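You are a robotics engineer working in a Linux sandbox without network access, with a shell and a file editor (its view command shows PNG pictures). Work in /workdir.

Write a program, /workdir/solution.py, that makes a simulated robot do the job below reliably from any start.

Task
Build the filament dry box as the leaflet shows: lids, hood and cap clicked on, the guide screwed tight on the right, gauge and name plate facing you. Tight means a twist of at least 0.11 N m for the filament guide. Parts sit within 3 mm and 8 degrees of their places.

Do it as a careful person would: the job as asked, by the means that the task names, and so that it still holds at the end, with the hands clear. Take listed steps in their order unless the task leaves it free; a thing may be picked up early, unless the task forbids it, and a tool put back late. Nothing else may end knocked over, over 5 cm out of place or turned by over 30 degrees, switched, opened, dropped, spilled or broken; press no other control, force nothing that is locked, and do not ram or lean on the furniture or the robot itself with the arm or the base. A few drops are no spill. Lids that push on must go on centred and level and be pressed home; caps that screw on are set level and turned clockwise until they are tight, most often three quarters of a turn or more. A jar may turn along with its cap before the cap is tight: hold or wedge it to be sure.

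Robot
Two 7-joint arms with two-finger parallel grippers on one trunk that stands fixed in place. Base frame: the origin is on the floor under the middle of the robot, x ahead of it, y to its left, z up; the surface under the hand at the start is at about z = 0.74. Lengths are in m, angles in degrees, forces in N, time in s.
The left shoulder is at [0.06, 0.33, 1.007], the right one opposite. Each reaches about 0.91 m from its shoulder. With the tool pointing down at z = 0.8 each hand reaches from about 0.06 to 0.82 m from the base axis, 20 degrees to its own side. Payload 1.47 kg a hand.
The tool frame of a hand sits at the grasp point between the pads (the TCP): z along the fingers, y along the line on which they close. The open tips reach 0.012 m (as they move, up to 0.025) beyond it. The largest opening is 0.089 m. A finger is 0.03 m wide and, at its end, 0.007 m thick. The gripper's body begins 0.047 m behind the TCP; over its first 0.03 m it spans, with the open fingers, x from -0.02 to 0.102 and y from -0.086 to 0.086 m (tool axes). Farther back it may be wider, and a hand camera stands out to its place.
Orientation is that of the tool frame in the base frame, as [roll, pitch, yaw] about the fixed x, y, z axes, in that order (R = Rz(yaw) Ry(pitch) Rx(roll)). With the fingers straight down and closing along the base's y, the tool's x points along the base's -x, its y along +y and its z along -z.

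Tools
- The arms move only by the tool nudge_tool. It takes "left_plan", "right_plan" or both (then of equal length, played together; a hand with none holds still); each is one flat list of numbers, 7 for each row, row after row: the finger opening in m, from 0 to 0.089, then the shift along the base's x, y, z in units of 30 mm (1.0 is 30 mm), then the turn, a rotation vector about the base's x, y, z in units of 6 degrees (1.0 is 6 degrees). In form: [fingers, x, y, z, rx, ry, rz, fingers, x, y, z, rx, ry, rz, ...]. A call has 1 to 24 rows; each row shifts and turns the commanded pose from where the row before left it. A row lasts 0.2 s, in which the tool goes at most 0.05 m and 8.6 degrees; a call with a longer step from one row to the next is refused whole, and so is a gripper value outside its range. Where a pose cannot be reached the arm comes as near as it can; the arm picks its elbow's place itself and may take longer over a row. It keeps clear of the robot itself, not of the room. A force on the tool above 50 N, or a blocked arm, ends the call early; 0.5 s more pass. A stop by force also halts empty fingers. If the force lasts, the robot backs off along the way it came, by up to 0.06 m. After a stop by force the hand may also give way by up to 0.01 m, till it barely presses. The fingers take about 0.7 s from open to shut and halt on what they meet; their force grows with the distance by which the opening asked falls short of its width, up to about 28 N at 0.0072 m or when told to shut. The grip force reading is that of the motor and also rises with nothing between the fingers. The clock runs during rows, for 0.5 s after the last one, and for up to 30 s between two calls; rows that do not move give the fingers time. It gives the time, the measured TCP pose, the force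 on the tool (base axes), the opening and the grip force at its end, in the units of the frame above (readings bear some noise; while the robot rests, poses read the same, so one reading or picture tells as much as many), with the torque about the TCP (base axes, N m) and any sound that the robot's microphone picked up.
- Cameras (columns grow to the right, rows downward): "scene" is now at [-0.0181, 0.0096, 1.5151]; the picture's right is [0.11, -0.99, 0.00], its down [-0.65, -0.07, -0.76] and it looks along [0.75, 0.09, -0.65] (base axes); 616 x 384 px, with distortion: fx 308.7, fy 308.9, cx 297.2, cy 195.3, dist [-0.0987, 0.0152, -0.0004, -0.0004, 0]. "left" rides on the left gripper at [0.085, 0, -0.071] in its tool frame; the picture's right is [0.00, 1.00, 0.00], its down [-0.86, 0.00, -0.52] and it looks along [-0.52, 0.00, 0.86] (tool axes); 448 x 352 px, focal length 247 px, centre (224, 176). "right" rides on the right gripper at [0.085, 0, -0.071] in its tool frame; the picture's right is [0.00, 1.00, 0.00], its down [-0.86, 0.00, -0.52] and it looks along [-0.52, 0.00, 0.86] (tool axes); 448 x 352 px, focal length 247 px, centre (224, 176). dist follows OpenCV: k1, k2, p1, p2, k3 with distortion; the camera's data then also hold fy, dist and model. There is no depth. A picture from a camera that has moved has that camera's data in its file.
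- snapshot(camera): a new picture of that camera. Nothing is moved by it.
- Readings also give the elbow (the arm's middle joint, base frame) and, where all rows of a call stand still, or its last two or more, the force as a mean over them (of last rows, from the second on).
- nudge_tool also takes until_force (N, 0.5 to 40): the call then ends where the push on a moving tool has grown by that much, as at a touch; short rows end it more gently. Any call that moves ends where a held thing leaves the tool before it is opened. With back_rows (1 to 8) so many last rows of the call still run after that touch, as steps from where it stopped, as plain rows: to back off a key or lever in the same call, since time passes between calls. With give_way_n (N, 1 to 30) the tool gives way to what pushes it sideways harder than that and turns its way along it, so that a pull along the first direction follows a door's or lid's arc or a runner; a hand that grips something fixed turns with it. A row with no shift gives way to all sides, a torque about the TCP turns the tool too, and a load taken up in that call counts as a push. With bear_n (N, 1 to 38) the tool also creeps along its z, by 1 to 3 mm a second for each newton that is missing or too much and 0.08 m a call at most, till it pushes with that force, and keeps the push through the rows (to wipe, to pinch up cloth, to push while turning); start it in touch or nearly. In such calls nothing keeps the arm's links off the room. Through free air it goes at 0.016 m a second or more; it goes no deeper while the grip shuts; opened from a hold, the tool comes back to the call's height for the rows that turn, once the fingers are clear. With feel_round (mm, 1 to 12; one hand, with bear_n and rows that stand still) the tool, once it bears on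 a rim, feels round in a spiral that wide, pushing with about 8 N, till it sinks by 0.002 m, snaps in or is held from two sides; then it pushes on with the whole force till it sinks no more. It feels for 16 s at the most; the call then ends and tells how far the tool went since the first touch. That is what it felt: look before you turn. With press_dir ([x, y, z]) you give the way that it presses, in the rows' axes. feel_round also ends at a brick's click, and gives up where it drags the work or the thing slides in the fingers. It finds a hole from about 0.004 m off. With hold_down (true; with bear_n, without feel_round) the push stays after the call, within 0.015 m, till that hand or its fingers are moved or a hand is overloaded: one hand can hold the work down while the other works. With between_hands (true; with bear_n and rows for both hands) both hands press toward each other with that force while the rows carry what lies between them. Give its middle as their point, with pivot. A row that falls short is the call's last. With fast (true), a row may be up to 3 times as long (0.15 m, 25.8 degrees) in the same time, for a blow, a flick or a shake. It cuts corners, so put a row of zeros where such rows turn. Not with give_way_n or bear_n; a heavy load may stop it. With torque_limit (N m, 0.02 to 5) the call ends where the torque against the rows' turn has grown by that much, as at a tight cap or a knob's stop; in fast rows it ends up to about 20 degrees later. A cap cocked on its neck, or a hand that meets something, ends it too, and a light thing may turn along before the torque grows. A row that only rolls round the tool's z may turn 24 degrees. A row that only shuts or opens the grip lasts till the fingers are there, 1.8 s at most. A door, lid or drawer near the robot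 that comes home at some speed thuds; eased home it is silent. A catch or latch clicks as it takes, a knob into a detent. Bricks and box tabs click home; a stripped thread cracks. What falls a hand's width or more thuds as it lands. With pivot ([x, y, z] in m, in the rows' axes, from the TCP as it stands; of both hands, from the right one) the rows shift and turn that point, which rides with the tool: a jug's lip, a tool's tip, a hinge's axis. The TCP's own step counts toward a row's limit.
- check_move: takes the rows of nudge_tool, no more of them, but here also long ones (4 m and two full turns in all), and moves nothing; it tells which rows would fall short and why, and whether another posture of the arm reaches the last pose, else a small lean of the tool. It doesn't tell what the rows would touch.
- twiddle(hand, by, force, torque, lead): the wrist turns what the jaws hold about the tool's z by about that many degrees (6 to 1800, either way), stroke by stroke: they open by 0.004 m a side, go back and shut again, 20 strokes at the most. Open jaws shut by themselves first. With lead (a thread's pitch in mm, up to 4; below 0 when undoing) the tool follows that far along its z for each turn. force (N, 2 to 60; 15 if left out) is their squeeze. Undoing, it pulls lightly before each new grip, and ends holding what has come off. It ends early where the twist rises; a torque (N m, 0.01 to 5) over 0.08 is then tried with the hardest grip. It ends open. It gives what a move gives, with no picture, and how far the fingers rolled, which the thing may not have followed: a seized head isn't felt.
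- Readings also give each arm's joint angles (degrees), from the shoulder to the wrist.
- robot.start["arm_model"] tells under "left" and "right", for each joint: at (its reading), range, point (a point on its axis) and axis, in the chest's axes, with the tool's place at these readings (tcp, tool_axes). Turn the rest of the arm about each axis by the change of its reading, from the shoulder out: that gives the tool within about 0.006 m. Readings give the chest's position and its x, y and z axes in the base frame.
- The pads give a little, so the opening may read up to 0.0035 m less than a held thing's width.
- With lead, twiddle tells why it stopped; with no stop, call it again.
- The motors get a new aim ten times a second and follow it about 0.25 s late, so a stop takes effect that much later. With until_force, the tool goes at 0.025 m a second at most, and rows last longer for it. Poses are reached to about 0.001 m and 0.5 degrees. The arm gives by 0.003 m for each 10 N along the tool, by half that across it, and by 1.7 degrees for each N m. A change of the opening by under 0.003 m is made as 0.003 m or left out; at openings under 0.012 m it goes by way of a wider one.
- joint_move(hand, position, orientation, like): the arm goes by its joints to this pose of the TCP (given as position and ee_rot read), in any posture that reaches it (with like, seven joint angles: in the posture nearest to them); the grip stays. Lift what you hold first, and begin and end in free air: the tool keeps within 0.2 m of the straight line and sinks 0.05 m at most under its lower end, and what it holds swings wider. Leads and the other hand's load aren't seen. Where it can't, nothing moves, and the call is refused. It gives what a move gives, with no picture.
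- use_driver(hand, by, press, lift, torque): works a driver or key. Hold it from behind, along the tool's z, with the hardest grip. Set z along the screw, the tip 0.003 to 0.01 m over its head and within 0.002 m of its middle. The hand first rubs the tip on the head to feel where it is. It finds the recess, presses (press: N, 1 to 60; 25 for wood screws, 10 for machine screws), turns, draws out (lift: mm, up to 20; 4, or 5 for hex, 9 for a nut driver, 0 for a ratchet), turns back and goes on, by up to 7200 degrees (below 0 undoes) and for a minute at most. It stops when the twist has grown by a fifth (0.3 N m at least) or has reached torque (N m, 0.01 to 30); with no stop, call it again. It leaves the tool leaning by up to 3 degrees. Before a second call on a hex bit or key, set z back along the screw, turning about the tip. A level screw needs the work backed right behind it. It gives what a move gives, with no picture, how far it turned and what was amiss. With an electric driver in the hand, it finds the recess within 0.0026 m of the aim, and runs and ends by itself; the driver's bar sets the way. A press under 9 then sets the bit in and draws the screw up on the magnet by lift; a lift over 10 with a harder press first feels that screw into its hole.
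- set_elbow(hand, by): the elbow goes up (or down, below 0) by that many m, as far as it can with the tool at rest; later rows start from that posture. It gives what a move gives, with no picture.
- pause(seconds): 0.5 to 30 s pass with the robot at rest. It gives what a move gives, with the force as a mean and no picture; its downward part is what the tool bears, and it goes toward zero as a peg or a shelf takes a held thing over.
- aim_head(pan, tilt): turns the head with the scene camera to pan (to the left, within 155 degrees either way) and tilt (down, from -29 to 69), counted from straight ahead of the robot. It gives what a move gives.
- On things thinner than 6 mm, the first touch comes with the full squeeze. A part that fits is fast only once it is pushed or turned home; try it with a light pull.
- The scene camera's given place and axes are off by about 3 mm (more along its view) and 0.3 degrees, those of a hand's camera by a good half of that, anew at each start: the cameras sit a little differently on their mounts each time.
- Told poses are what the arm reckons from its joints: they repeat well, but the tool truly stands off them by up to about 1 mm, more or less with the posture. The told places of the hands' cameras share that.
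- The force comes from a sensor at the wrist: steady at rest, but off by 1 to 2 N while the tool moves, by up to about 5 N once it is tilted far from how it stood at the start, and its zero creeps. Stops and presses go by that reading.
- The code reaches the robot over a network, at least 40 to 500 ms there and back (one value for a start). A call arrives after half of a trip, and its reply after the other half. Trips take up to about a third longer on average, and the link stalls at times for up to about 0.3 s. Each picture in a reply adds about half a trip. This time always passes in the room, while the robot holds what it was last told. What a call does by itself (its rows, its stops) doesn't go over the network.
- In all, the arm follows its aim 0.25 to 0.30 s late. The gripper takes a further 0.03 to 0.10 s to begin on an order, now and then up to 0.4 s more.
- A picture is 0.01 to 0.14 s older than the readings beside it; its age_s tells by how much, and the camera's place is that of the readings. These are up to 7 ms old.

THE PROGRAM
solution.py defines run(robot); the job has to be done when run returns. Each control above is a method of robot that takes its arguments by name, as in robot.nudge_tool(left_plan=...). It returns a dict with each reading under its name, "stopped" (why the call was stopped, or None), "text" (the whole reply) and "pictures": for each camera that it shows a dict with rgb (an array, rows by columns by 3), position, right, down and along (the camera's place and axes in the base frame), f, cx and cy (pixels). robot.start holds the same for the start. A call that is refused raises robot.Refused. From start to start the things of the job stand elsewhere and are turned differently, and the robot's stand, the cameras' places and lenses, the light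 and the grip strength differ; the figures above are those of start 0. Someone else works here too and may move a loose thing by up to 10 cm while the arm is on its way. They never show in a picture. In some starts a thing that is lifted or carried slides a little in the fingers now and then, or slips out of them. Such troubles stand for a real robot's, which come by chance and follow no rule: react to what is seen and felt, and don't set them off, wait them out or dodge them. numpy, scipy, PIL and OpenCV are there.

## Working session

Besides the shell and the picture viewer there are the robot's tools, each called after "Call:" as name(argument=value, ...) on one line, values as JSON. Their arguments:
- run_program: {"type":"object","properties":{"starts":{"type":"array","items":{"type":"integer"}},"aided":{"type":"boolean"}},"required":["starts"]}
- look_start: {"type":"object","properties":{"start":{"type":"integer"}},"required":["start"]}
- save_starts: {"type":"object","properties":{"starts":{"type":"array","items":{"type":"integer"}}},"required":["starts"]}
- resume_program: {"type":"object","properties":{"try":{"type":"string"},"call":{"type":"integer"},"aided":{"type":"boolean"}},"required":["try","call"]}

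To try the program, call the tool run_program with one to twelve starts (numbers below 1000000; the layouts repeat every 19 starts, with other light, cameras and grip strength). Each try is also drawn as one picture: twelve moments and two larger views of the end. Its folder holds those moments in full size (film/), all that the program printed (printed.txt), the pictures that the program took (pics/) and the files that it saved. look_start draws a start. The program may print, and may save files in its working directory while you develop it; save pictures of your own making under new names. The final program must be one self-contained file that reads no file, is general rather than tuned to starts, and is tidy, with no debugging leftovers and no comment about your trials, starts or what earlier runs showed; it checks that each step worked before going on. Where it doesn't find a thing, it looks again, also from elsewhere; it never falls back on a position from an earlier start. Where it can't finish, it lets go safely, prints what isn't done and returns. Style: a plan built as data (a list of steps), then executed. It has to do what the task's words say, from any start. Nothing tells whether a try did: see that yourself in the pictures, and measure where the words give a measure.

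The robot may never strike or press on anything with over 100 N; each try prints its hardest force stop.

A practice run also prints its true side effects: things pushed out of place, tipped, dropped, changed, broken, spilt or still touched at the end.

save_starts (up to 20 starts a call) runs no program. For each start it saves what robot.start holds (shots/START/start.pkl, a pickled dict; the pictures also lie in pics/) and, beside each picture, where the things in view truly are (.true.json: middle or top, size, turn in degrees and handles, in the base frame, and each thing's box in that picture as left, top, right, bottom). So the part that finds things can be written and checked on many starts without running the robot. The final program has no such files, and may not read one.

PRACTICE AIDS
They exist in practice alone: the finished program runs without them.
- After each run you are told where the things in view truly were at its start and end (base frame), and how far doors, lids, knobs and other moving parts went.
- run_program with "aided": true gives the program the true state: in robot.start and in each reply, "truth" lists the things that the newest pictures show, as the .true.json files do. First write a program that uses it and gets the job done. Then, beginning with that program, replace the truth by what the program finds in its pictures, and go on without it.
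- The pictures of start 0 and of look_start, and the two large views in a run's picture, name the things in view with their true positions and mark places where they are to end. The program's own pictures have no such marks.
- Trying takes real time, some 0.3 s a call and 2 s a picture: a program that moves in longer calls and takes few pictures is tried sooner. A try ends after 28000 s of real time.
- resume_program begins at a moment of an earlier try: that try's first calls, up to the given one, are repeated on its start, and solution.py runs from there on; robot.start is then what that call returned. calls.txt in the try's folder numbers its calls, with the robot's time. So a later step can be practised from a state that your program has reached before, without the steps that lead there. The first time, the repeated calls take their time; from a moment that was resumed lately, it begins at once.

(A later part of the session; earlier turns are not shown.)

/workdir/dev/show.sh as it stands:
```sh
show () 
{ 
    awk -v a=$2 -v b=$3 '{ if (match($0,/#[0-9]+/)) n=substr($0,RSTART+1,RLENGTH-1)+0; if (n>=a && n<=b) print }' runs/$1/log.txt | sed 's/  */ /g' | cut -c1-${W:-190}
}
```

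```bash
cd /workdir && sed -n 266,318p src/j_job.py && cat src/e_work.py
```

```text
        points = apply(T, thing.kind.points[::5])
        round_about = apply(T, thing.kind.shape.middle) + 0.06 * np.array([X, -X, Y, -Y])
        return self.ground.is_open(np.vstack([points, round_about])).all() and not crowded(points, room, self.bodies(thing))

    def spots(self, thing, rests, room):
        """For each free place on the table near a thing, nearest first, its poses there in these rests."""
        places = np.array(list(itertools.product(np.arange(0.45, 0.81, 0.05), np.arange(-0.55, 0.56, 0.05))))
        away = np.linalg.norm(places - thing.centre[:2], axis=1)
        ways = [turn(Z, yaw) @ rest for rest in rests for yaw in range(0, 360, 360 if thing.kind.stands_round(rest) else 30)]
        for place in places[np.argsort(away)[:(away < 0.35).sum()]]:
            poses = [shift(*place) @ T for T in ways if self.fits(thing, shift(*place) @ T, room)]
            if poses:
                yield poses

    def plan(self, thing, goal, bodies):
        """The next transfer: straight to the goal, by way of another place, a slide, or turning the part over."""
        kind = thing.kind
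        route = functools.partial(self.planner.route, kind, thing.T, goal, bodies)
        transfer = route()
        if not transfer:
            spots = sum(self.spots(thing, kind.rests[:1], 0.015), [])
            transfer = route(spots)
        if not transfer and kind.hauls:
            transfer = self.planner.haul(kind, thing.T, goal, bodies, spots, lambda T: self.fits(thing, T))
        if not transfer and kind.spare:
            rests = kind.rests[:2] if kind.axis is not None else kind.rests + [T @ turn(Z, 180) for T in kind.rests[1:]]
            transfer = route(sum(itertools.islice(self.spots(thing, rests, 0.05), 0, 18, 3), []), kind.spare)
        return transfer

    def approach(self, thing, goal):
        """Brings a hand over a thing for the next leg of its way to the goal."""
        seen_by = None
        for _ in range(5):
            transfer = self.plan(thing, goal, self.bodies(thing))
            if not transfer:
                raise NoWay(f"no way to bring the {thing.kind.name} to its place")
            hold, opening, way = transfer.pick
            arm, hover = self.arms[hold.hand], frame(way * HOVER) @ hold.tool
            if seen_by is arm and distance(arm.pose, hover) < 0.03 and np.linalg.norm(twist_between(arm.pose, hover)) < 20:
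                return arm, transfer
            if thing.kind.large and transfer.goal is goal and seen_by is not arm:
                self.locate_box(arm, self.study(self.foot.centre + 0.12 * Z, hands=[hold.hand]).look())
            seen_by = self.travel(hold.hand, hover, hold.q, opening)
            thing.T = self.locate(thing, arm, arm.look())
        raise Trouble(f"the {thing.kind.name} does not stay in one place")

    def grip(self, thing, arm, access):
        """Comes down on a thing, looks once more and shuts the fingers. Gives its frame in the tool's."""
        hold, arm.opening, way = access
        grip, before, thing.sure = inverse(hold.tool) @ thing.T, thing.centre, False
        arm.follow([frame(way * HOVER) @ hold.tool], 0.015, rest=3)
        if arm.follow([frame(way * 0.004) @ hold.tool], 0.005, until_force=5):
            raise Trouble(f"the hand met something on its way to the {thing.kind.name}")


# ---------------------------------------------------------------- finding things by their colours

HUES = {RED: -4, ORANGE: -56, YELLOW: -82, GREEN: -149, TEAL: 180, BLUE: 135}
BARE_CHROMA = np.array([-0.18, -0.14])


def table_colour(views):
    """The logarithm of the table's colour in the pictures of one camera."""
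    points = np.array([(x, y, TABLE) for x in np.arange(0.55, 0.9, 0.01) for y in np.arange(-0.5, 0.5, 0.01)])
    return np.median(np.vstack([np.log(view.colours(view.project(points)[:, None])[view.shows(points), 0] + 6)
                                for view in views]), axis=0)


class Patches:
    """A view sorted into colours. Things that have been found claim their pixels and hide what is lower."""

    def __init__(self, view, table):
        self.view = view
        light = np.log(view.rgb + 6) - table
        away = light[..., [0, 2]] - light[..., [1]]
        chroma, level = away + BARE_CHROMA, light.mean(axis=2)
        strength, unlike = np.linalg.norm(chroma, axis=2), np.linalg.norm(away, axis=2)
        hue = np.degrees(np.arctan2(chroma[..., 1:], chroma[..., :1]))
        vivid, bare = (strength > 0.36) & (unlike > 0.25), (unlike < strength) & (level > -0.7)
        self.labels = np.select([vivid, bare, level > 0, level > -0.45],
                                [np.array(list(HUES))[np.abs(wrap(hue - list(HUES.values()))).argmin(axis=2)],
                                 BARE, WHITE, GREY], DARK).astype(np.uint16)
        self.cover = np.zeros(level.shape, np.float32)
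        for shape, T in view.blockers:
            self.claim(shape, T, np.inf)

    def polygon(self, solid, T, origin=0):
        return cv2.convexHull(np.rint((self.view.project(apply(T, solid.corners)) - origin) * 16).astype(np.int32))

    def claim(self, shape, T, height=None):
        for solid in shape.solids:
            if (solid.colour or height) and apply(inverse(self.view.T) @ T, solid.T[:3, 3])[2] > 0.01:
                mask = cv2.fillConvexPoly(np.zeros(self.cover.shape, np.uint8), self.polygon(solid, T), 1, shift=4)
                mask = (cv2.dilate(mask, np.ones((7, 7))) > 0) & (bool(height) | (self.labels & solid.colour > 0))
                self.labels[mask] = 0
                self.cover[mask] = np.maximum(self.cover[mask], height or apply(T, solid.corners)[:, 2].max())

    def mask(self, colour):
        return cv2.morphologyEx((self.labels & colour > 0).astype(np.uint8), cv2.MORPH_OPEN, np.ones((3, 3)))

    def blobs(self, colour, z, least):
        """Where the patches of a colour lie if they are at the level z, given their least area there."""
        _, _, stats, centres = cv2.connectedComponentsWithStats(self.mask(colour))
        points = self.view.on_level(centres, z)[1:]
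        areas = stats[1:, cv2.CC_STAT_AREA] * ((points - self.view.eye) ** 2).sum(axis=1) / self.view.K[0, 0] ** 2
        return points[(areas > least) & (areas < 60 * least)]

    def compare(self, shape, T):
        """For each colour of a shape: the pixels that agree with it, those that could, and all of them."""
        uv = self.view.project(apply(T, shape.corners))
        low, high = np.floor(uv.min(axis=0)).astype(int) - 12, np.ceil(uv.max(axis=0)).astype(int) + 12
        a, b = np.maximum(low, 0), np.minimum(high, self.labels.shape[::-1])
        if (b - a < 13).any() or (high - low > 1500).any():
            return np.zeros((len(shape.colours), 3))
        drawn, eye = np.zeros((high - low)[::-1], np.uint16), apply(inverse(T), self.view.eye)
        allowed = drawn.copy()
        for solid in sorted(shape.coloured, key=lambda solid: -abs(eye[2] - solid.T[2, 3])):
            polygon = self.polygon(solid, T, low)
            cv2.fillConvexPoly(drawn, polygon, solid.colour, shift=4)
            cv2.fillConvexPoly(allowed, polygon, solid.tints, shift=4)
        window, part = np.s_[a[1]:b[1], a[0]:b[0]], np.s_[a[1] - low[1]:b[1] - low[1], a[0] - low[0]:b[0] - low[0]]
        labels, plain = self.labels[window], self.cover[window] < apply(T, shape.middle)[2]
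        agree, counts = labels & allowed[part] > 0, []
        for colour, tints in shape.colours.items():
            own = drawn == colour
            near = cv2.dilate(own[part].astype(np.uint8), np.ones((17, 17))) > 0
            counts.append(((own[part] & agree).sum(),
                           (own[part] & plain).sum() + (near & ~agree & (labels & tints > 0)).sum(), own.sum()))
        return np.array(counts, float)


def likeness(sights, shape, T):
    """How well a shape fills the patches of its colours, from 0 to 1."""
    counts = np.array([sight.compare(shape, T) for sight in sights])
    agree, could = (counts[..., :2] / (counts[..., 2:] + 10)).sum(axis=0).T
    return float(np.mean(agree / (could + 0.4)))


def climb(sights, shape, T, shifts, turns, sizes=(4, 2, 1)):
    """Shifts and turns a shape along and about the given axes for as long as its likeness grows."""
    score = likeness(sights, shape, T)
    for size in sizes:
        for _ in range(8):
            before = score
            for axis, is_turn in [(a, False) for a in shifts] + [(a, True) for a in turns]:
                for sign in (size, -size):
                    step = sign * (0.001 + shape.radius / 50)
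                    moved = (about(apply(T, shape.middle), axis, 3 * sign) if is_turn else frame(axis * step)) @ T
                    better = likeness(sights, shape, moved)
                    if better > score:
                        T, score = moved, better
                        break
            if score < before + 0.002:
                break
    return score, T


def hollowness(sights, T):
    """How clearly the views that face the cap's open end, if it lies like this, show a dark bore there."""
    rings = apply(T, np.vstack([circle(0, 0, 0, radius, radius / 4)[:, :3] for radius in (0.0042, 0.0071)]))
    views = [sight.view for sight in sights if angle_between(T[:3, 2], T[:3, 3] - sight.view.eye) < 68]
    shades = [view.colours(view.project(rings).reshape(2, -1, 2)).mean(axis=2) for view in views]
    return sum(0.72 - np.median(bore / rim) for bore, rim in shades)


def nearest_sights(sights, point):
    showing = [sight for sight in sights if sight.view.shows(point)[0]]
    return sorted(showing, key=lambda sight: np.linalg.norm(sight.view.eye - point))[:4]


def apart(points):
    """The points, less those that lie close to an earlier one."""
    kept = []
    for point in points:
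        if all(np.linalg.norm(point - other) > 0.02 for other in kept):
            kept.append(point)
    return kept


Find = collections.namedtuple("Find", "score T sights adrift")


class Search:
    """Finds things of one kind, first by the patches of their most telling colour and then by their edges.

    If they may have been `upset`, it looks for them in any pose.
    """

    def __init__(self, sights, kind, ground, bodies, upset):
        self.sights, self.kind, self.ground, self.bodies, self.upset = sights, kind, ground, bodies, upset
        self.colour = kind.shape.coloured[0].colour
        corners = np.vstack([solid.corners for solid in kind.shape.coloured if solid.colour == self.colour])
        self.mark, self.least = corners.mean(axis=0), np.prod(np.sort(np.ptp(corners, axis=0))[:2]) * 0.25

    def at(self, point, attitudes, adrift):
        """The likeliest poses near those that put the telling colour at a point."""
        near, shape = nearest_sights(self.sights, point), self.kind.shape
        if not near:
            return []
        poses = [frame(point) @ frame(R=R[:3, :3]) @ frame(-self.mark) for R in attitudes]
        scores = np.array([likeness(near, shape, T) for T in poses])
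        peaks = (scores >= np.roll(scores, 1)) & (scores >= np.roll(scores, -1)) & (scores > max(0.1, 0.6 * scores.max()))
        shifts, turns = ([X, Y, Z], [X, Y, Z]) if adrift else ([X, Y], [Z] * (len(poses) > 1))
        return [Find(*climb(near, shape, poses[k], shifts, turns), near, adrift)
                for k in np.argsort(-scores * peaks)[:min(2 + 2 * adrift, peaks.sum())]]

    def resting(self, rests):
        """Where such things may lie on the table."""
        for rest in rests:
            z, yaws = apply(rest, self.mark)[2], (0,) if self.kind.stands_round(rest) else self.kind.yaws
            points = np.vstack([sight.blobs(self.colour, z, self.least) for sight in self.sights])
            for point in apart(points[self.ground.is_open(points)]):
                yield from self.at(point, [turn(Z, yaw) @ rest for yaw in yaws], False)

    def adrift(self):
        """Where such things may lie on or against others: at points that have their colour in most views."""
        heights = TABLE + np.arange(0.004, 0.2, 0.003)
        rays = [point + np.outer((heights - TABLE) / (sight.view.eye[2] - TABLE), sight.view.eye - point)
                for sight in self.sights for point in sight.blobs(self.colour, TABLE, self.least)]
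        if not rays:
            return
        rays, agree, could = np.array(rays), 0, 0
        for sight in self.sights:
            uv, seen = sight.view.project(rays.reshape(-1, 3)), sight.view.shows(rays.reshape(-1, 3))
            mask = cv2.GaussianBlur(sight.mask(self.colour).astype(np.float32), (0, 0), 4)
            agree, could = agree + seen * sight.view.colours(uv.reshape(len(rays), -1, 2), mask).ravel(), could + seen
        votes = (agree / (could + 2)).reshape(len(rays), -1) * self.ground.is_open(rays)
        best = [rays[k, votes[k].argmax()] for k in np.argsort(-votes.max(axis=1)) if votes[k].max() > 0.2]
        spins = (0,) if self.kind.axis is not None else self.kind.yaws[::2]
        attitudes = [turn(Z, yaw) @ turn(Y, tilt) @ turn(Z, spin)
                     for spin in spins for tilt in range(15, 180, 30) for yaw in range(0, 360, 30)]
        for point in apart(best)[:4]:
            yield from self.at(point, attitudes, True)

    def sharpened(self, find):
        """A find fitted to the edges, and scored by them and by how usual it is."""
        kind, T, views = self.kind, find.T, [sight.view for sight in find.sights[:4 if self.upset else 2]]
        if find.adrift:
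            for reach in (1.0, 0.5):
                fit = Fitter(views, kind.shape, T, [slide(axis, 0.004 * reach) for axis in (X, Y, Z)],
                             [swivel(axis, 10 * reach) for axis in (X, Y, Z)], self.bodies).best()
                T = fit.T
        else:
            reach = 0.004 + kind.shape.radius / 12
            wide = [slide(X, reach), slide(Y, reach)] + [swivel(Z, 8)] * (not kind.stands_round(T))
            fit = Fitter(views, kind.shape, T, wide, others=self.bodies).best()
        odds = (0.95 + 0.05 * fit.T[2, 2]) * (0.85 if find.adrift else 1.0)
        return find._replace(score=np.sqrt(fit.score) * odds, T=kind.levelled(fit.T))

    def best(self, count):
        """The poses of up to `count` things, whose pixels it claims."""
        kind, finds = self.kind, []
        others = [rest for rest in kind.rests if not any(np.allclose(rest, T) for T in kind.usual)]
        sources = (self.resting(kind.usual + others), self.adrift()) if self.upset else (self.resting(kind.usual),)
        for rough in sources if count else ():
            rough = sorted((f for f in rough if self.ground.is_open(apply(f.T, kind.shape.middle))), key=lambda f: -f.score)
            rough = [f for f in rough[:4 * count + 2] if f.score > max(0.2, 0.5 * rough[0].score)]
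            rough += [f._replace(T=kind.end_for_end(f.T)) for f in rough[:2] if self.upset and kind is LID]
            finds += [self.sharpened(f) for f in rough]
        for _ in range(count):
            merit, T = max(((f.score * likeness(f.sights, kind.shape, f.T), f.T) for f in finds),
                           key=lambda pair: pair[0], default=(0, None))
            if merit < 0.15:
                return
            for sight in self.sights:
                sight.claim(kind.shape, T)
            yield T


class Ground:
    """A map of the table: how far it goes, and how high the clutter stands that is no part of the job."""

    CELL, CORNER, SIZE = 0.01, np.array([0.2, -1.0]), (120, 200)
    middle, radius = np.array([0.8, 0.0, TABLE]), 1.5

    def __init__(self, sights):
        self.cells = np.dstack([np.dstack(np.indices(self.SIZE)) * self.CELL + self.CORNER, np.full(self.SIZE, TABLE)])
        bare = cv2.morphologyEx((self.votes(sights, 0.0)[0] > 0).astype(np.uint8), cv2.MORPH_OPEN, np.ones((5, 5)))
        _, pieces, stats, _ = cv2.connectedComponentsWithStats(bare)
        rim = cv2.convexHull(cv2.findNonZero((pieces == 1 + stats[1:, cv2.CC_STAT_AREA].argmax()).astype(np.uint8)))
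        self.table = cv2.fillConvexPoly(np.zeros(self.SIZE, np.uint8), rim, 1) > 0
        self.open, self.top = self.table, np.zeros(self.SIZE)

    def votes(self, sights, height):
        """How many views see bare table through each cell at this height, and how many see something unknown."""
        points, bare, unknown = self.cells.reshape(-1, 3) + height * Z, 0, 0
        for sight in sights:
            uv = np.rint(sight.view.project(points)).astype(int)
            inside = ((uv >= 0) & (uv < sight.labels.shape[::-1])).all(axis=1)
            labels = sight.labels[uv[:, 1] * inside, uv[:, 0] * inside] * inside
            bare, unknown = bare + (labels == BARE), unknown + (labels > BARE)
        return bare.reshape(self.SIZE), unknown.reshape(self.SIZE)

    def shut_out_furniture(self, sights):
        """Rules out broad stretches where no table shows, like the leaflet with its pictures of the parts."""
        bare, unknown = self.votes(sights, 0.0)
        self.open = self.table & ~ndimage.binary_opening(((bare == 0) & (unknown > 0)) | ~self.table, np.ones((11, 11)))

    def add_clutter(self, sights, bodies):
        bare, unknown = self.votes(sights, 0.0)
        standing = ndimage.binary_erosion(self.table) & (bare == 0) & (unknown > 0)
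        for shape, T in bodies:
            standing &= shape.clearance(T, self.cells) > 0.025
        standing = ndimage.binary_opening(standing, np.ones((3, 3)))
        for height in np.arange(0.02, 0.31, 0.02):
            self.top[ndimage.binary_dilation(standing, np.ones((3, 3)))] = TABLE + height
            standing &= self.votes(sights, height)[0] == 0

    def index(self, points):
        cell = np.clip(np.rint((points[..., :2] - self.CORNER) / self.CELL), 0, np.array(self.SIZE) - 1).astype(int)
        return cell[..., 0], cell[..., 1]

    def is_open(self, points):
        return self.open[self.index(points)]

    def clearance(self, _, points):
        return points[..., 2] - self.top[self.index(points)]

    @staticmethod
    def hides(_, eye, points, grow):
        return np.zeros(len(points), bool)
```

```bash
cd /workdir && cat dev/off.py dev/aid.py dev/build.sh dev/res.sh /tmp/sm.py
```

```text
exec(open('/workdir/dev/lib.py').read())
_ov=overlay
exec(open('/workdir/dev/aid.py').read())
import os; os.makedirs('/tmp/w',exist_ok=True); os.chdir('/tmp/w'); R='/workdir/runs/'
def job_of(path): return restore(open(R+path,'rb').read())
def sights_of(d): 
    vs=[unpack(v) for v in d['views']]; tb=list(d['tables'])+[table_colour([vs[-1]])]
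    return [Patches(v,t) for v,t in zip(vs,tb)]
def restock(path):
    d=pickle.load(open(R+path,'rb')); job=restore(open(sorted(glob.glob(R+path.split('/')[0]+'/state_*'))[0],'rb').read())
    job.things=make_things(d['things']); LOG['all']=[d['truth']]; LOG['n']=int(path[-7:-4]); job.take_stock(sights_of(d)); return job

# ================================================================ development aids
import pickle,time,sys,traceback,base64,zlib,types
np.set_printoptions(precision=1,suppress=True,linewidth=200)
LOG=dict(n=0,last=[],t=0,all=[],h='left',fits=[],drop=None,finds=[]); KINDS_BY={k.name:k for k in INVENTORY}; SAVE=True
def bright(im,g=0.6): return (255*(np.clip(im,0,255)/255.)**g).astype(np.uint8)
def overlay(view,items,pad=12,others=(),g=0.6,size=300):
    pts=[view.project(apply(T,o.points)) for o,T in ((Outline(view,shape,T,others),T) for shape,T in items) if len(o.points)]
    uv=np.vstack(pts) if pts else np.array([[0,0],[447,351]])
    a=np.maximum(uv.min(0)-pad,0).astype(int); b=np.minimum(uv.max(0)+pad,view.rgb.shape[1::-1]).astype(int); zoom=size/max(b-a)
    im=cv2.resize(bright(view.rgb[a[1]:b[1],a[0]:b[0],::-1],g),None,fx=zoom,fy=zoom,interpolation=cv2.INTER_CUBIC)
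    for u in (uv-a+0.5)*zoom-0.5: cv2.circle(im,(int(u[0]*16),int(u[1]*16)),11,(255,0,255),-1,cv2.LINE_AA,4)
    return im
class Spy:
    def __init__(s,r): s._r=r; s.start=r.start; s.Refused=r.Refused; LOG['last']=r.start.get('truth',[])
    def __getattr__(s,name):
        def f(**k):
            fake=False
            if LOG['drop'] is not None and name=='nudge_tool':
                key=[a for a in k if a.endswith('_plan')][0]; rows=np.reshape(k[key],(-1,7)); i=min(int(LOG['drop']*(len(rows)-3)),len(rows)-3); LOG['drop']=None
                rows=rows[:i+4]; rows[i:,0]=min(OPEN,rows[0,0]+0.03); k[key]=rows.ravel().tolist(); fake=True; LOG['arm'].opening=rows[-1,0]
            LOG['n']+=1; r=getattr(s._r,name)(**k)
            if fake: r={**r,'stopped':'FAKE DROP'}
            if name=='snapshot': LOG['last']=r.get('truth',[]); LOG['all']=(LOG['all']+[LOG['last']])[-11:]; return r
            h=k.get('hand') or ('left' if 'left_plan' in k else 'right' if 'right_plan' in k else None); LOG['t']=r['time_s']
            st=('STOP' if 'as much as was asked' in r['stopped'] else '!!'+r['stopped'][:200]) if r['stopped'] else ''
            if h: LOG['h']=h
            h=LOG.get('h','left')
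            print(f"   #{LOG['n']} {name[:5]} {h[0]} t{r['time_s']:.0f} p",np.array(r[h+'_position'])*1000,'F',r[h+'_force'],'M',r[h+'_torque'],'g',r[h+'_finger_gap'],r[h+'_finger_force'],st,'HEARD '+str(r['heard']) if 'heard' in r else '','q',np.round(r[h+'_joint angles']).astype(int))
            return r
        return f
def off(kind,T,truth=None):
    c=[(np.linalg.norm(t['centre']-apply(T,kind.shape.middle)),i,t) for i,t in enumerate(truth or LOG['last']) if NAMES.get(t['name'])==kind.name]
    if not c: return ''
    t=min(c)[2]; K,U=true_pose(t); tilt=angle_between(T[:3,:3]@(X if kind.axis is X else Z),Z)
    return f"err {(apply(T,kind.shape.middle)-t['centre'])*1000} tilt {t['tilt']}/{tilt:.0f}"+('' if kind.axis is Z else f" yaw {wrap(heading(T[:3,1])-heading(U[:3,1]),180 if kind.axis is X or kind is RACK else 360):.1f}")
def pack(v): return dict(rgb=np.clip(np.rint(v.rgb),0,255).astype(np.uint8),T=v.T,K=v.K,dist=v.dist,fingers=[(max(s.T[1,3]-s.half[1] for s in sh.solids[::4])*2,T) for sh,T in v.blockers])
def world(job): return [(t.kind.name,t.T,{a:b for a,b in t.__dict__.items() if a not in('kind','T')}) for t in job.things]
def around(cls,name):
    def deco(f):
        g=getattr(cls,name); setattr(cls,name,lambda self,*a,**k:f(types.MethodType(g,self),self,*a,**k))
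    return deco
@around(Fitter,'best')
def _(g,self): fit=g(); LOG['fits']=LOG['fits'][-1:]+[fit]; return fit
def seen(self,what,thing,arm,view,fit,ref,extra=''):
    n=LOG['n']; k=thing.kind; T=fit.plain if what=='locate' else fit.T
    print(f" #{n} {what} {k.name} moved",(T[:3,3]-ref[:3,3])*1000,twist_between(ref,T),f"s{fit.score:.2f}/{fit.share:.2f} L{likeness([self.sight(thing,arm,view)],k.shape,T):.2f}",off(k,T),extra)
    cv2.imwrite(f'{n:03d}_{what}_{k.name[:4]}.jpg',overlay(view,[(k.shape,T)],others=self.bodies(thing) if what=='locate' else ()))
    if SAVE: pickle.dump(dict(view=pack(view),pose=T,ref=ref,truth=LOG['last'],things=world(self),i=self.things.index(thing),table=arm.table),open(f'{n:03d}_{what}_{k.name[:4]}.pkl','wb'))
@around(Bench,'locate')
def _(g,self,thing,arm,view,*a):
    try: return g(thing,arm,view,*a)
    finally: seen(self,'locate',thing,arm,view,LOG['fits'][-1],thing.T)
@around(Bench,'locate_held')
def _(g,self,thing,arm,view,grip):
    r=g(thing,arm,view,grip); slid=LOG['fits'][-1].T is thing.T
    seen(self,'held',thing,arm,view,LOG['fits'][-1 if slid else -2],arm.pose@grip,'SLID' if slid else ''); return r
@around(Job,'plan')
def _(g,self,thing,goal,bodies):
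    t=time.process_time(); r=g(thing,goal,bodies); k=thing.kind; t=time.process_time()-t
    if not r: print(f" #{LOG['n']} plan {k.name} NONE cpu {t:.0f}",thing.centre*1000); save_state(self); return r
    h=r.pick.hold; print(f" #{LOG['n']} plan {k.name} {h.hand[0]}{[x is h.grasp for x in k.grasps+k.spare+list(k.hauls)].index(True)} lean {angle_between(h.tool[:3,2],-Z):.0f}/{angle_between(r.place.hold.tool[:3,2],-Z):.0f} open {r.pick.opening:.3f}/{r.place.opening:.3f} q",h.q.round().astype(int),'to',r.goal[:3,3]*1000,'' if r.goal is goal else f'VIA tilt {angle_between(r.goal[:3,2],Z):.0f}',f'cpu {t:.0f}'); return r
@around(Arm,'lower')
def _(g,self,*a,**k): r=g(*a,**k); print(f" #{LOG['n']} down left {r*1000:.1f}"); return r
@around(Job,'confirm')
def _(g,self,thing,arm,step):
    try: return g(thing,arm,step)
    finally: print(f" #{LOG['n']} result {thing.kind.name}",(inverse(self.foot.T)@thing.T)[:3,3]*1000,thing.seat)
@around(Bench,'read_face')
def _(g,self,thing,*a,**k):
    T=thing.T; g(thing,*a,**k); print(f" #{LOG['n']} face {thing.kind.name} marked {thing.faced} turned",twist_between(T,thing.T),off(thing.kind,thing.T))
@around(Search,'best')
def _(g,self,count):
    LOG['sights']=self.sights
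    for T in g(count): print(f" #{LOG['n']} found {self.kind.name} m0",apply(T,self.kind.shape.middle)*1000,off(self.kind,T,sum(LOG['all'][-len(self.sights):],[]))); yield T
def tables(job,sights): return [job.arms['left'].table if s.hand=='left' else job.arms['right'].table for s in sights if hasattr(s,'hand')]
@around(Patches,'__init__')
def _(g,self,view,table): g(view,table); self.table=table
@around(Bench,'examine')
def _(g,self,thing):
    print(f" #{LOG['n']} examine {thing.kind.name}"); ref=thing.T; LOG['sights']=[]
    try: g(thing)
    finally:
        S=LOG['sights']; n=LOG['n']
        if S:
            pickle.dump(dict(views=[pack(s.view) for s in S],tables=[s.table for s in S],truth=sum(LOG['all'][-len(S):],[]),things=world(self),i=self.things.index(thing),ref=ref),open(f'exam_{n:03d}_{thing.kind.name[:4]}.pkl','wb'))
            ims=[overlay(s.view,[(thing.kind.shape,thing.T)],20,self.bodies(thing),size=200) for s in S]
            cv2.imwrite(f'exam_{n:03d}_{thing.kind.name[:4]}.jpg',np.hstack([cv2.copyMakeBorder(i,0,201-i.shape[0],0,201-i.shape[1],0) for i in ims]))
@around(Bench,'take_stock')
def _(g,self,sights):
    pickle.dump(dict(views=[pack(s.view) for s in sights],tables=[s.table for s in sights],truth=sum(LOG['all'],[]),things=world(self)),open(f'survey_{LOG["n"]:03d}.pkl','wb'))
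    t=time.process_time(); before=[x for x in self.things if x.seat]; g(sights)
    print(f" #{LOG['n']} stock cpu {time.process_time()-t:.0f} foot",off(FOOT,self.foot.T,sum(LOG['all'],[])),'unsure',[x.kind.name for x in self.things if not x.sure and not x.seat],*['UNSEATED '+x.kind.name for x in before if x not in self.things],*['MISSING '+k.name for k,c in INVENTORY.items() if sum(x.kind is k for x in self.things)<c])
def stepped(g,self,step):
    self.arms['left'].load(); print('==',step.action,step.kind.name,LOG['n'],LOG['t'],f'cpu {time.process_time():.0f}'); save_state(self); return g(step)
for _n in ('place','click','screw'): around(Job,_n)(stepped)
@around(Arm,'tighten')
def _(g,self,*a): r=g(*a); print('  twists',r); return r
def save_state(job):
    st={a:b for a,b in job.robot.start.items() if a!='truth'}; st['pictures']={}
    open(f'state_{LOG["n"]:03d}.pkl','wb').write(zlib.compress(pickle.dumps(dict(start=st,n=LOG['n'],things=world(job),fx=[T for _,T in job.holders],ground=job.ground.__dict__,surveys=job.surveys,arms={h:(a.mount,a.opening,a.table) for h,a in job.arms.items()}))))
def make_things(L):
    out=[]
    for n,T,*r in L:
        T=frame(T[:3,3],Rotation.from_matrix(T[:3,:3]).as_matrix()); t=Thing(KINDS_BY[n],T,True); out.append(t)
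        if len(r)==1: t.__dict__.update(r[0])
        else: t.seat,t.fast=r[:2]; t.faced|=r[2]
    return out
def restore(blob,robot=None):
    d=pickle.loads(zlib.decompress(blob)); robot=robot or types.SimpleNamespace(start={}); now=robot.start; robot.start=d['start']; LOG['n']=globals().get('STATE_N',d['n'])
    job=Job(robot); job.arms['left'].state.update(now); job.surveys=d['surveys']; job.things=make_things(d['things'])
    job.ground=Ground.__new__(Ground); job.ground.__dict__.update(d['ground']); job.holders=[(SPOOL_HOLDER,T) for T in d['fx']]
    for h,(m,o,t) in d['arms'].items(): job.arms[h].mount,job.arms[h].opening,job.arms[h].table=m,o,t
    return job
def main(job):
    job.carry_out(PLAN); left=job.left(PLAN); print('LEFT',[(s.action,s.kind.name) for s in left]); print('LEFT',len(left),file=sys.__stdout__)
def run(robot):
    out=sys.stdout; sys.stdout=open('log.txt','w',buffering=1); robot=Spy(robot)
    try:
        if 'STATE' in globals():
            job=restore(base64.b64decode(STATE),robot)
            if not globals().get('RESURVEY'): job.survey=lambda:job.__dict__.pop('survey'); job.back_off=lambda:job.__dict__.pop('back_off')
        else: job=Job(robot)
        main(job)
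    except Exception: traceback.print_exc(file=sys.stdout); print(traceback.format_exc()[-300:],file=out)
    finally: sys.stdout=out
#!/bin/bash
cd /workdir
if [ -n "$1" ]; then cat src/*.py dev/world.py dev/aid.py "$@" > solution.py; else cat src/*.py > solution.py; fi
python3 -m py_compile solution.py && wc -l solution.py
#!/bin/bash
# res.sh main state.pkl
cd /workdir; dev/build.sh $1; echo "STATE='$(base64 -w0 $2)'" >> solution.py
exec(open('/workdir/dev/off.py').read())
job=job_of('038_start122/state_232.pkl')
for f in('038_start122/250_locate_foot.pkl','038_start122/234_locate_lid.pkl','038_start124/379_locate_hood.pkl'):
    d=pickle.load(open(R+f,'rb')); job.things=make_things(d['things']); LOG['last']=d['truth']
    job.locate(job.things[d['i']],types.SimpleNamespace(table=d['table']),unpack(d['view']),0.005)
job=restock('038_start122/survey_280.pkl')
print([(t.kind.name,t.seat is not None,t.sure) for t in job.things])
job=job_of('038_start129/state_600.pkl'); g=[t for t in job.things if t.kind is GUIDE][0]
print((inverse(job.foot.T)@g.T)[:3,3]*1000,g.T[:3,3]*1000); job.made_fast(g); print((inverse(job.foot.T)@g.T)[:3,3]*1000,g.T[:3,3]*1000)
```

```bash
cd /workdir && sed -n 252,266p src/j_job.py && cat src/g_arm.py && . dev/show.sh; W=150 show 041_start129 330 440 | grep -v nudge | grep -v joint | head -70
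```

```text
# ---------------------------------------------------------------- handling

class Job(Bench):
    """The actions of the plan."""

    def seated(self, step):
        return next((thing for thing in self.things if thing.seat == step.seat and thing.kind is step.kind), None)

    def seat_of(self, step):
        """Where a part comes to rest in its seat, before it is made fast."""
        return self.foot.T @ mm(*step.seat) @ mm(z=step.kind.proud)

    def fits(self, thing, T, room=0.015):
        """Whether a thing has room in this pose, well away from the table's edge."""
        points = apply(T, thing.kind.points[::5])

# ---------------------------------------------------------------- the arms

STILL = (np.zeros(3), np.zeros(3))
LIGHT_PUSH, STEADY_PUSH = 11.0, 28.0
TIGHT = 0.11
PITCH = 0.0015


class Arm:
    """One arm with its fingers and camera. Both arms share `state`, the robot's last readings."""

    def __init__(self, robot, hand, state, shoulder):
        self.robot, self.hand, self.state, self.shoulder = robot, hand, state, shoulder
        self.opening = OPEN
        self.mount, self.table = MOUNT, None
        self.snaps, self.popped = 0, False

    def reading(self, name):
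        return np.array(self.state[f"{self.hand}_{name}"], float)

    @property
    def pose(self):
        return frame(self.reading("position"), Rotation.from_euler("xyz", self.reading("ee_rot"), degrees=True).as_matrix())

    @property
    def q(self):
        return self.reading("joint angles")

    @property
    def gap(self):
        return float(self.reading("finger_gap"))

    def call(self, control, **arguments):
        try:
            reply = getattr(self.robot, control)(**arguments)
        except self.robot.Refused as refusal:
            raise Trouble(f"the {self.hand} arm refused a move: {refusal}") from refusal
        self.state.update(reply)
        heard = str(reply.get("heard"))
        self.snaps += "snap" in heard or "click" in heard
        self.popped |= "pop" in heard
        return reply["stopped"]

    def nudge(self, steps, **options):
        """Plays rows of (shift, turn). True if they ended at a touch that `options` ask for."""
        rows = [float(v) for move, spin in steps for v in (self.opening, *np.divide(move, 0.03), *np.divide(spin, 6))]
        stopped = self.call("nudge_tool", **{f"{self.hand}_plan": rows}, **options)
        if stopped and not (options and ("as much as was asked" in stopped or "blocked" in stopped)):
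            raise Trouble(f"the {self.hand} arm was {stopped}")
        return bool(stopped)

    def follow(self, poses, stride=0.03, rest=2, **options):
        steps = []
        for A, B in zip([self.pose] + list(poses), poses):
            move, spin = B[:3, 3] - A[:3, 3], twist_between(A, B)
            count = int(max(np.linalg.norm(move) / stride, np.linalg.norm(spin) / 7)) + 1
            steps += [(move / count, spin / count)] * count
        steps += [STILL] * rest
        return any(self.nudge(steps[k:k + 24], **options) for k in range(0, len(steps), 24))

    def settle(self, pose):
        """Goes to a pose near by and works off what is left of the way."""
        for _ in range(2):
            self.follow([pose], 0.015)
            if distance(self.pose, pose) < 0.0008:
                return
        if distance(self.pose, pose) > 0.003:
            raise Trouble(f"the {self.hand} arm falls short")

    def jump(self, pose, q):
        euler = Rotation.from_matrix(pose[:3, :3]).as_euler("xyz", degrees=True)
        stopped = self.call("joint_move", hand=self.hand, position=pose[:3, 3].tolist(),
                            orientation=euler.tolist(), like=np.round(q, 1).tolist())
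        if stopped:
            raise Trouble(f"the {self.hand} arm was {stopped}")

    def fingers(self, opening):
        self.opening = float(np.clip(opening, 0, OPEN))
        self.nudge([STILL] * 2)

    def holds(self, width):
        return width - 0.005 < self.gap < width + 0.003 and self.reading("finger_force") > 8

    def look(self):
        view = View(self.robot.snapshot(camera=self.hand)["pictures"][self.hand])
        return view.moved(self.pose @ self.mount, [(finger_shape(self.gap), self.pose)])

    def calibrate(self, views):
        """Finds where the camera sits from the finger tips in its views, and gives those views corrected."""
        fit = Fitter([view.moved(MOUNT) for view in views], finger_outline(self.gap), frame(),
                     [slide(axis, 0.005) for axis in MOUNT[:3, :3].T]).best()
        before, self.mount, self.table = self.mount, inverse(fit.T) @ MOUNT, table_colour(views)
        return [view.moved(view.T @ inverse(before) @ self.mount, view.blockers) for view in views]

    def load(self):
        """The force and torque on the tool at rest."""
        self.call("pause", seconds=0.5)
        return self.reading("force"), self.reading("torque")

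    def lower(self, depth, wiggle):
        """Sets a held thing down by about `depth`, with a `wiggle` where it catches. Gives the way left."""
        zero, floor, force = self.load()[0], self.pose[2, 3] - depth, np.zeros(3)
        for radius in (0.0007, 0.0012, 0.0018, 0.0018) * wiggle + (None,):
            if force[2] < 1.5:
                self.follow([shift(z=floor - 0.004 - self.pose[2, 3]) @ self.pose], 0.003, until_force=2.5)
                force = self.load()[0] - zero
            if self.pose[2, 3] - floor < 0.0018 or radius is None:
                break
            ring = radius * np.array([(0, 0, 0)] + [Y, -X, -Y, X, Y, -X, -Y] + [(0, 0, 0)])
            sway = np.outer((0, 1, 1, -1, -1, 1, -1, 0, 0), Z)
            lean = 0.0003 * force * [1, 1, 0] - 0.001 * (3.5 - force[2]) * Z
            self.nudge([(lean, 0 * Z), *zip(np.diff(ring, axis=0), np.diff(sway, axis=0))] + [STILL] * 3)
            force = self.reading("force") - zero
        return self.pose[2, 3] - floor

    def press(self, depth, limit, slant):
        """Goes down by `depth`, or until something snaps or it bears `limit` newtons. True if it bore that.

        For each newton beyond a light push it also pushes sideways by `slant`; it yields to other side forces.
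        Under load the arm bends away from its shoulder; each step makes up for that.
        The last of the force comes in one stroke along the same course, as the arm does not keep up so hard a push.
        """
        zero, snaps, floor = self.load()[0], self.snaps, self.pose[2, 3] - depth
        if not self.follow([shift(z=-depth) @ self.pose], 0.003, until_force=3):
            return False
        aim, course, blocked = self.pose[:3, 3], np.zeros(3), False
        brace, force = 0.25 * unit((self.shoulder - aim) * [1, 1, 0]), self.load()[0] - zero
        while self.pose[2, 3] > floor and self.snaps == snaps:
            if blocked or force[2] > STEADY_PUSH:
                move, blocked = 0.05 * unit(course), False
                if self.nudge([(move / 10, 0 * Z)] * 10, until_force=min(limit - force[2], 40)):
                    return True
            else:
                beyond = max(0.0, force[2] - LIGHT_PUSH)
                way = brace * (force[2] > 2) + slant * (beyond > 0) - Z
                move = 0.0004 * (force * [1, 1, 0] + beyond * slant) + 0.004 * way
                course, blocked = course + move, self.nudge([(move, 0 * Z)] + [STILL] * 3, until_force=15)
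            aim, force = self.pose[:3, 3] if blocked else aim + move, self.reading("force") - zero
        self.nudge([((self.pose[:3, 3] - aim) / 3, 0 * Z)] * 3 + [STILL] * 2)
        return False

    def swing(self, centre, angle, aside=(0, 0, 0)):
        """Turns the hand about the vertical through `centre`."""
        count = int(abs(angle) / 5) + 1
        points = [apply(about(centre, Z, a), self.pose[:3, 3]) for a in np.linspace(0, angle, count + 1)]
        self.nudge([(move + np.divide(aside, count), Z * angle / count) for move in np.diff(points, axis=0)] + [STILL] * 3)

    def twist(self, centre):
        """The torque on the tool about the vertical through `centre`."""
        return (self.reading("torque") + np.cross(self.pose[:3, 3] - centre, self.reading("force")))[2]

    def tighten(self, centre, angle, width):
        """Grips a screw-on part and turns it clockwise by up to `angle`, yielding sideways. True if it is tight."""
        free_force, free_twist = self.load()[0], self.twist(centre)
        self.fingers(width - 0.012)
        if not self.holds(width):
            raise Trouble("the grip for screwing failed")
        twists = [0.0] * 4
        while angle > 0 and twists[-1] < 2.7 * TIGHT and np.mean(twists[-4:]) < 2 * TIGHT:
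            step = min(angle, 9.0 if max(twists[-2:]) < TIGHT else 2.5)
            self.swing(centre, -step, 0.00012 * (self.reading("force") - free_force))
            twists.append(self.twist(centre) - free_twist)
            angle -= step
        return twists[-1] >= 2.7 * TIGHT or np.mean(twists[-4:]) >= 2 * TIGHT
 #330 locate hood moved [-0.9 0.5 0. ] [ 0. -0. -0.1] s0.77/0.95 L0.65 err [-0.3 -0.1 -0. ] tilt 0/0 yaw -0.1 
 #330 plan hood r6 lean 15/15 open 0.084/0.072 q [ -11 17 4 104 16 62 -105] to [ 710.9 -100. 751.2] cpu 0
 #333 locate hood moved [-0.1 -0.2 0. ] [-0. -0. 0.1] s0.71/0.94 L0.66 err [-0.5 -0.3 -0. ] tilt 0/0 yaw 0.0 
the right arm was stopped in row 15 (right hand): the held thing left the tool; the commanded pose is now the measured one; looking again
 #363 found roller rack m0 [ 521.7 -178.4 751.5] err [-0.3 1.6 0.5] tilt 0/0 yaw 0.6
 #363 found hood m0 [ 617.8 -300.9 788.4] err [ 1.8 7.1 -12.6] tilt 82/90 yaw -0.5
 #363 found cap m0 [ 711.8 -570.2 748. ] err [-1.2 1.8 0. ] tilt 0/0
 #363 stock cpu 24 foot err [-1. 2. -0.3] tilt 0/0 yaw 0.1 unsure ['hood']
 #364 pause r t688 p [ 380.2 -499.8 1070. ] F [-0.2, 0.7, -0.5] M [-0.09, -0.05, -0.02] g 0.089 0.1 q [-27 -30 -3 130 4 71 -31]
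== place hood 364 688.4 cpu 70
 #364 plan hood r4 lean 75/15 open 0.084/0.072 q [ -39 33 10 129 94 67 -162] to [ 600. -350. 740.] VIA tilt 0 cpu 2
 #367 locate hood moved [12. -3. 0.] [ 0. 0. -0.1] s0.26/0.99 L0.38 err [ 13.7 4.2 -12.6] tilt 82/90 yaw -0.6 
the hood is not where it was; looking again
 #397 found roller rack m0 [ 520.7 -178.6 751.5] err [-1.3 1.4 0.5] tilt 0/0 yaw 0.4
 #397 found hood m0 [ 611.9 -301.7 797.3] err [-4.1 6.3 -3.7] tilt 82/82 yaw 3.0
 #397 found guide m0 [ 537.5 -343.9 755. ] err [-0.5 2.1 0. ] tilt 0/0
 #397 found cap m0 [ 711.8 -570.7 748. ] err [-1.2 1.3 0. ] tilt 0/0
 #397 stock cpu 19 foot err [-1.3 2.1 -0.3] tilt 0/0 yaw -0.1 unsure ['hood', 'guide']
 #398 pause r t765 p [ 379.9 -500. 1070.3] F [-0.2, 0.7, -0.5] M [-0.1, -0.05, -0.02] g 0.089 0.0 q [-28 -30 -3 130 4 71 -31]
== place hood 398 765.4 cpu 92
 #398 plan hood r29 lean 82/0 open 0.040/0.028 q [-40 37 8 124 88 77 -58] to [ 600. -350. 740.] VIA tilt 0 cpu 3
 #401 locate hood moved [ 5.4 -8.5 0. ] [-0. -0. -3.3] s0.20/0.64 L0.29 err [-2.5 0.7 -3.7] tilt 82/82 yaw -0.2 
the hood is not where it was; looking again
 #431 found roller rack m0 [ 520.6 -178.8 751.5] err [-1.4 1.2 0.5] tilt 0/0 yaw 0.1
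 #431 found hood m0 [ 615.9 -306.5 801.1] err [-0.1 1.5 0.1] tilt 82/82 yaw -0.5
 #431 found guide m0 [ 537.7 -344.5 755. ] err [-0.3 1.5 0. ] tilt 0/0
 #431 found cap m0 [ 711.7 -570.3 748. ] err [-1.3 1.7 0. ] tilt 0/0
 #431 stock cpu 25 foot err [ 0.5 1.5 -0.3] tilt 0/0 yaw 0.2 unsure ['hood', 'guide']
 #432 pause r t849 p [ 380.3 -499.9 1070. ] F [0.1, 0.8, 0.2] M [-0.11, 0.02, -0.02] g 0.0883 0.1 q [-27 -30 -3 130 4 71 -31]
== place hood 432 848.9 cpu 121
 #432 plan hood r29 lean 82/0 open 0.040/0.028 q [-42 34 10 129 94 75 -72] to [ 600. -350. 740.] VIA tilt 0 cpu 3
 #435 locate hood moved [ 0.4 -1.5 0. ] [0. 0. 0.1] s0.82/0.65 L0.57 err [ 0.5 -0.1 0.1] tilt 82/82 yaw -0.3 
 #435 plan hood r29 lean 82/0 open 0.040/0.028 q [-42 34 10 128 93 75 -72] to [ 600. -350. 740.] VIA tilt 0 cpu 3
 #438 locate hood moved [0. 0.1 0. ] [0. 0. 0.] s0.74/0.66 L0.64 err [0.6 0. 0.1] tilt 82/82 yaw -0.3 
```

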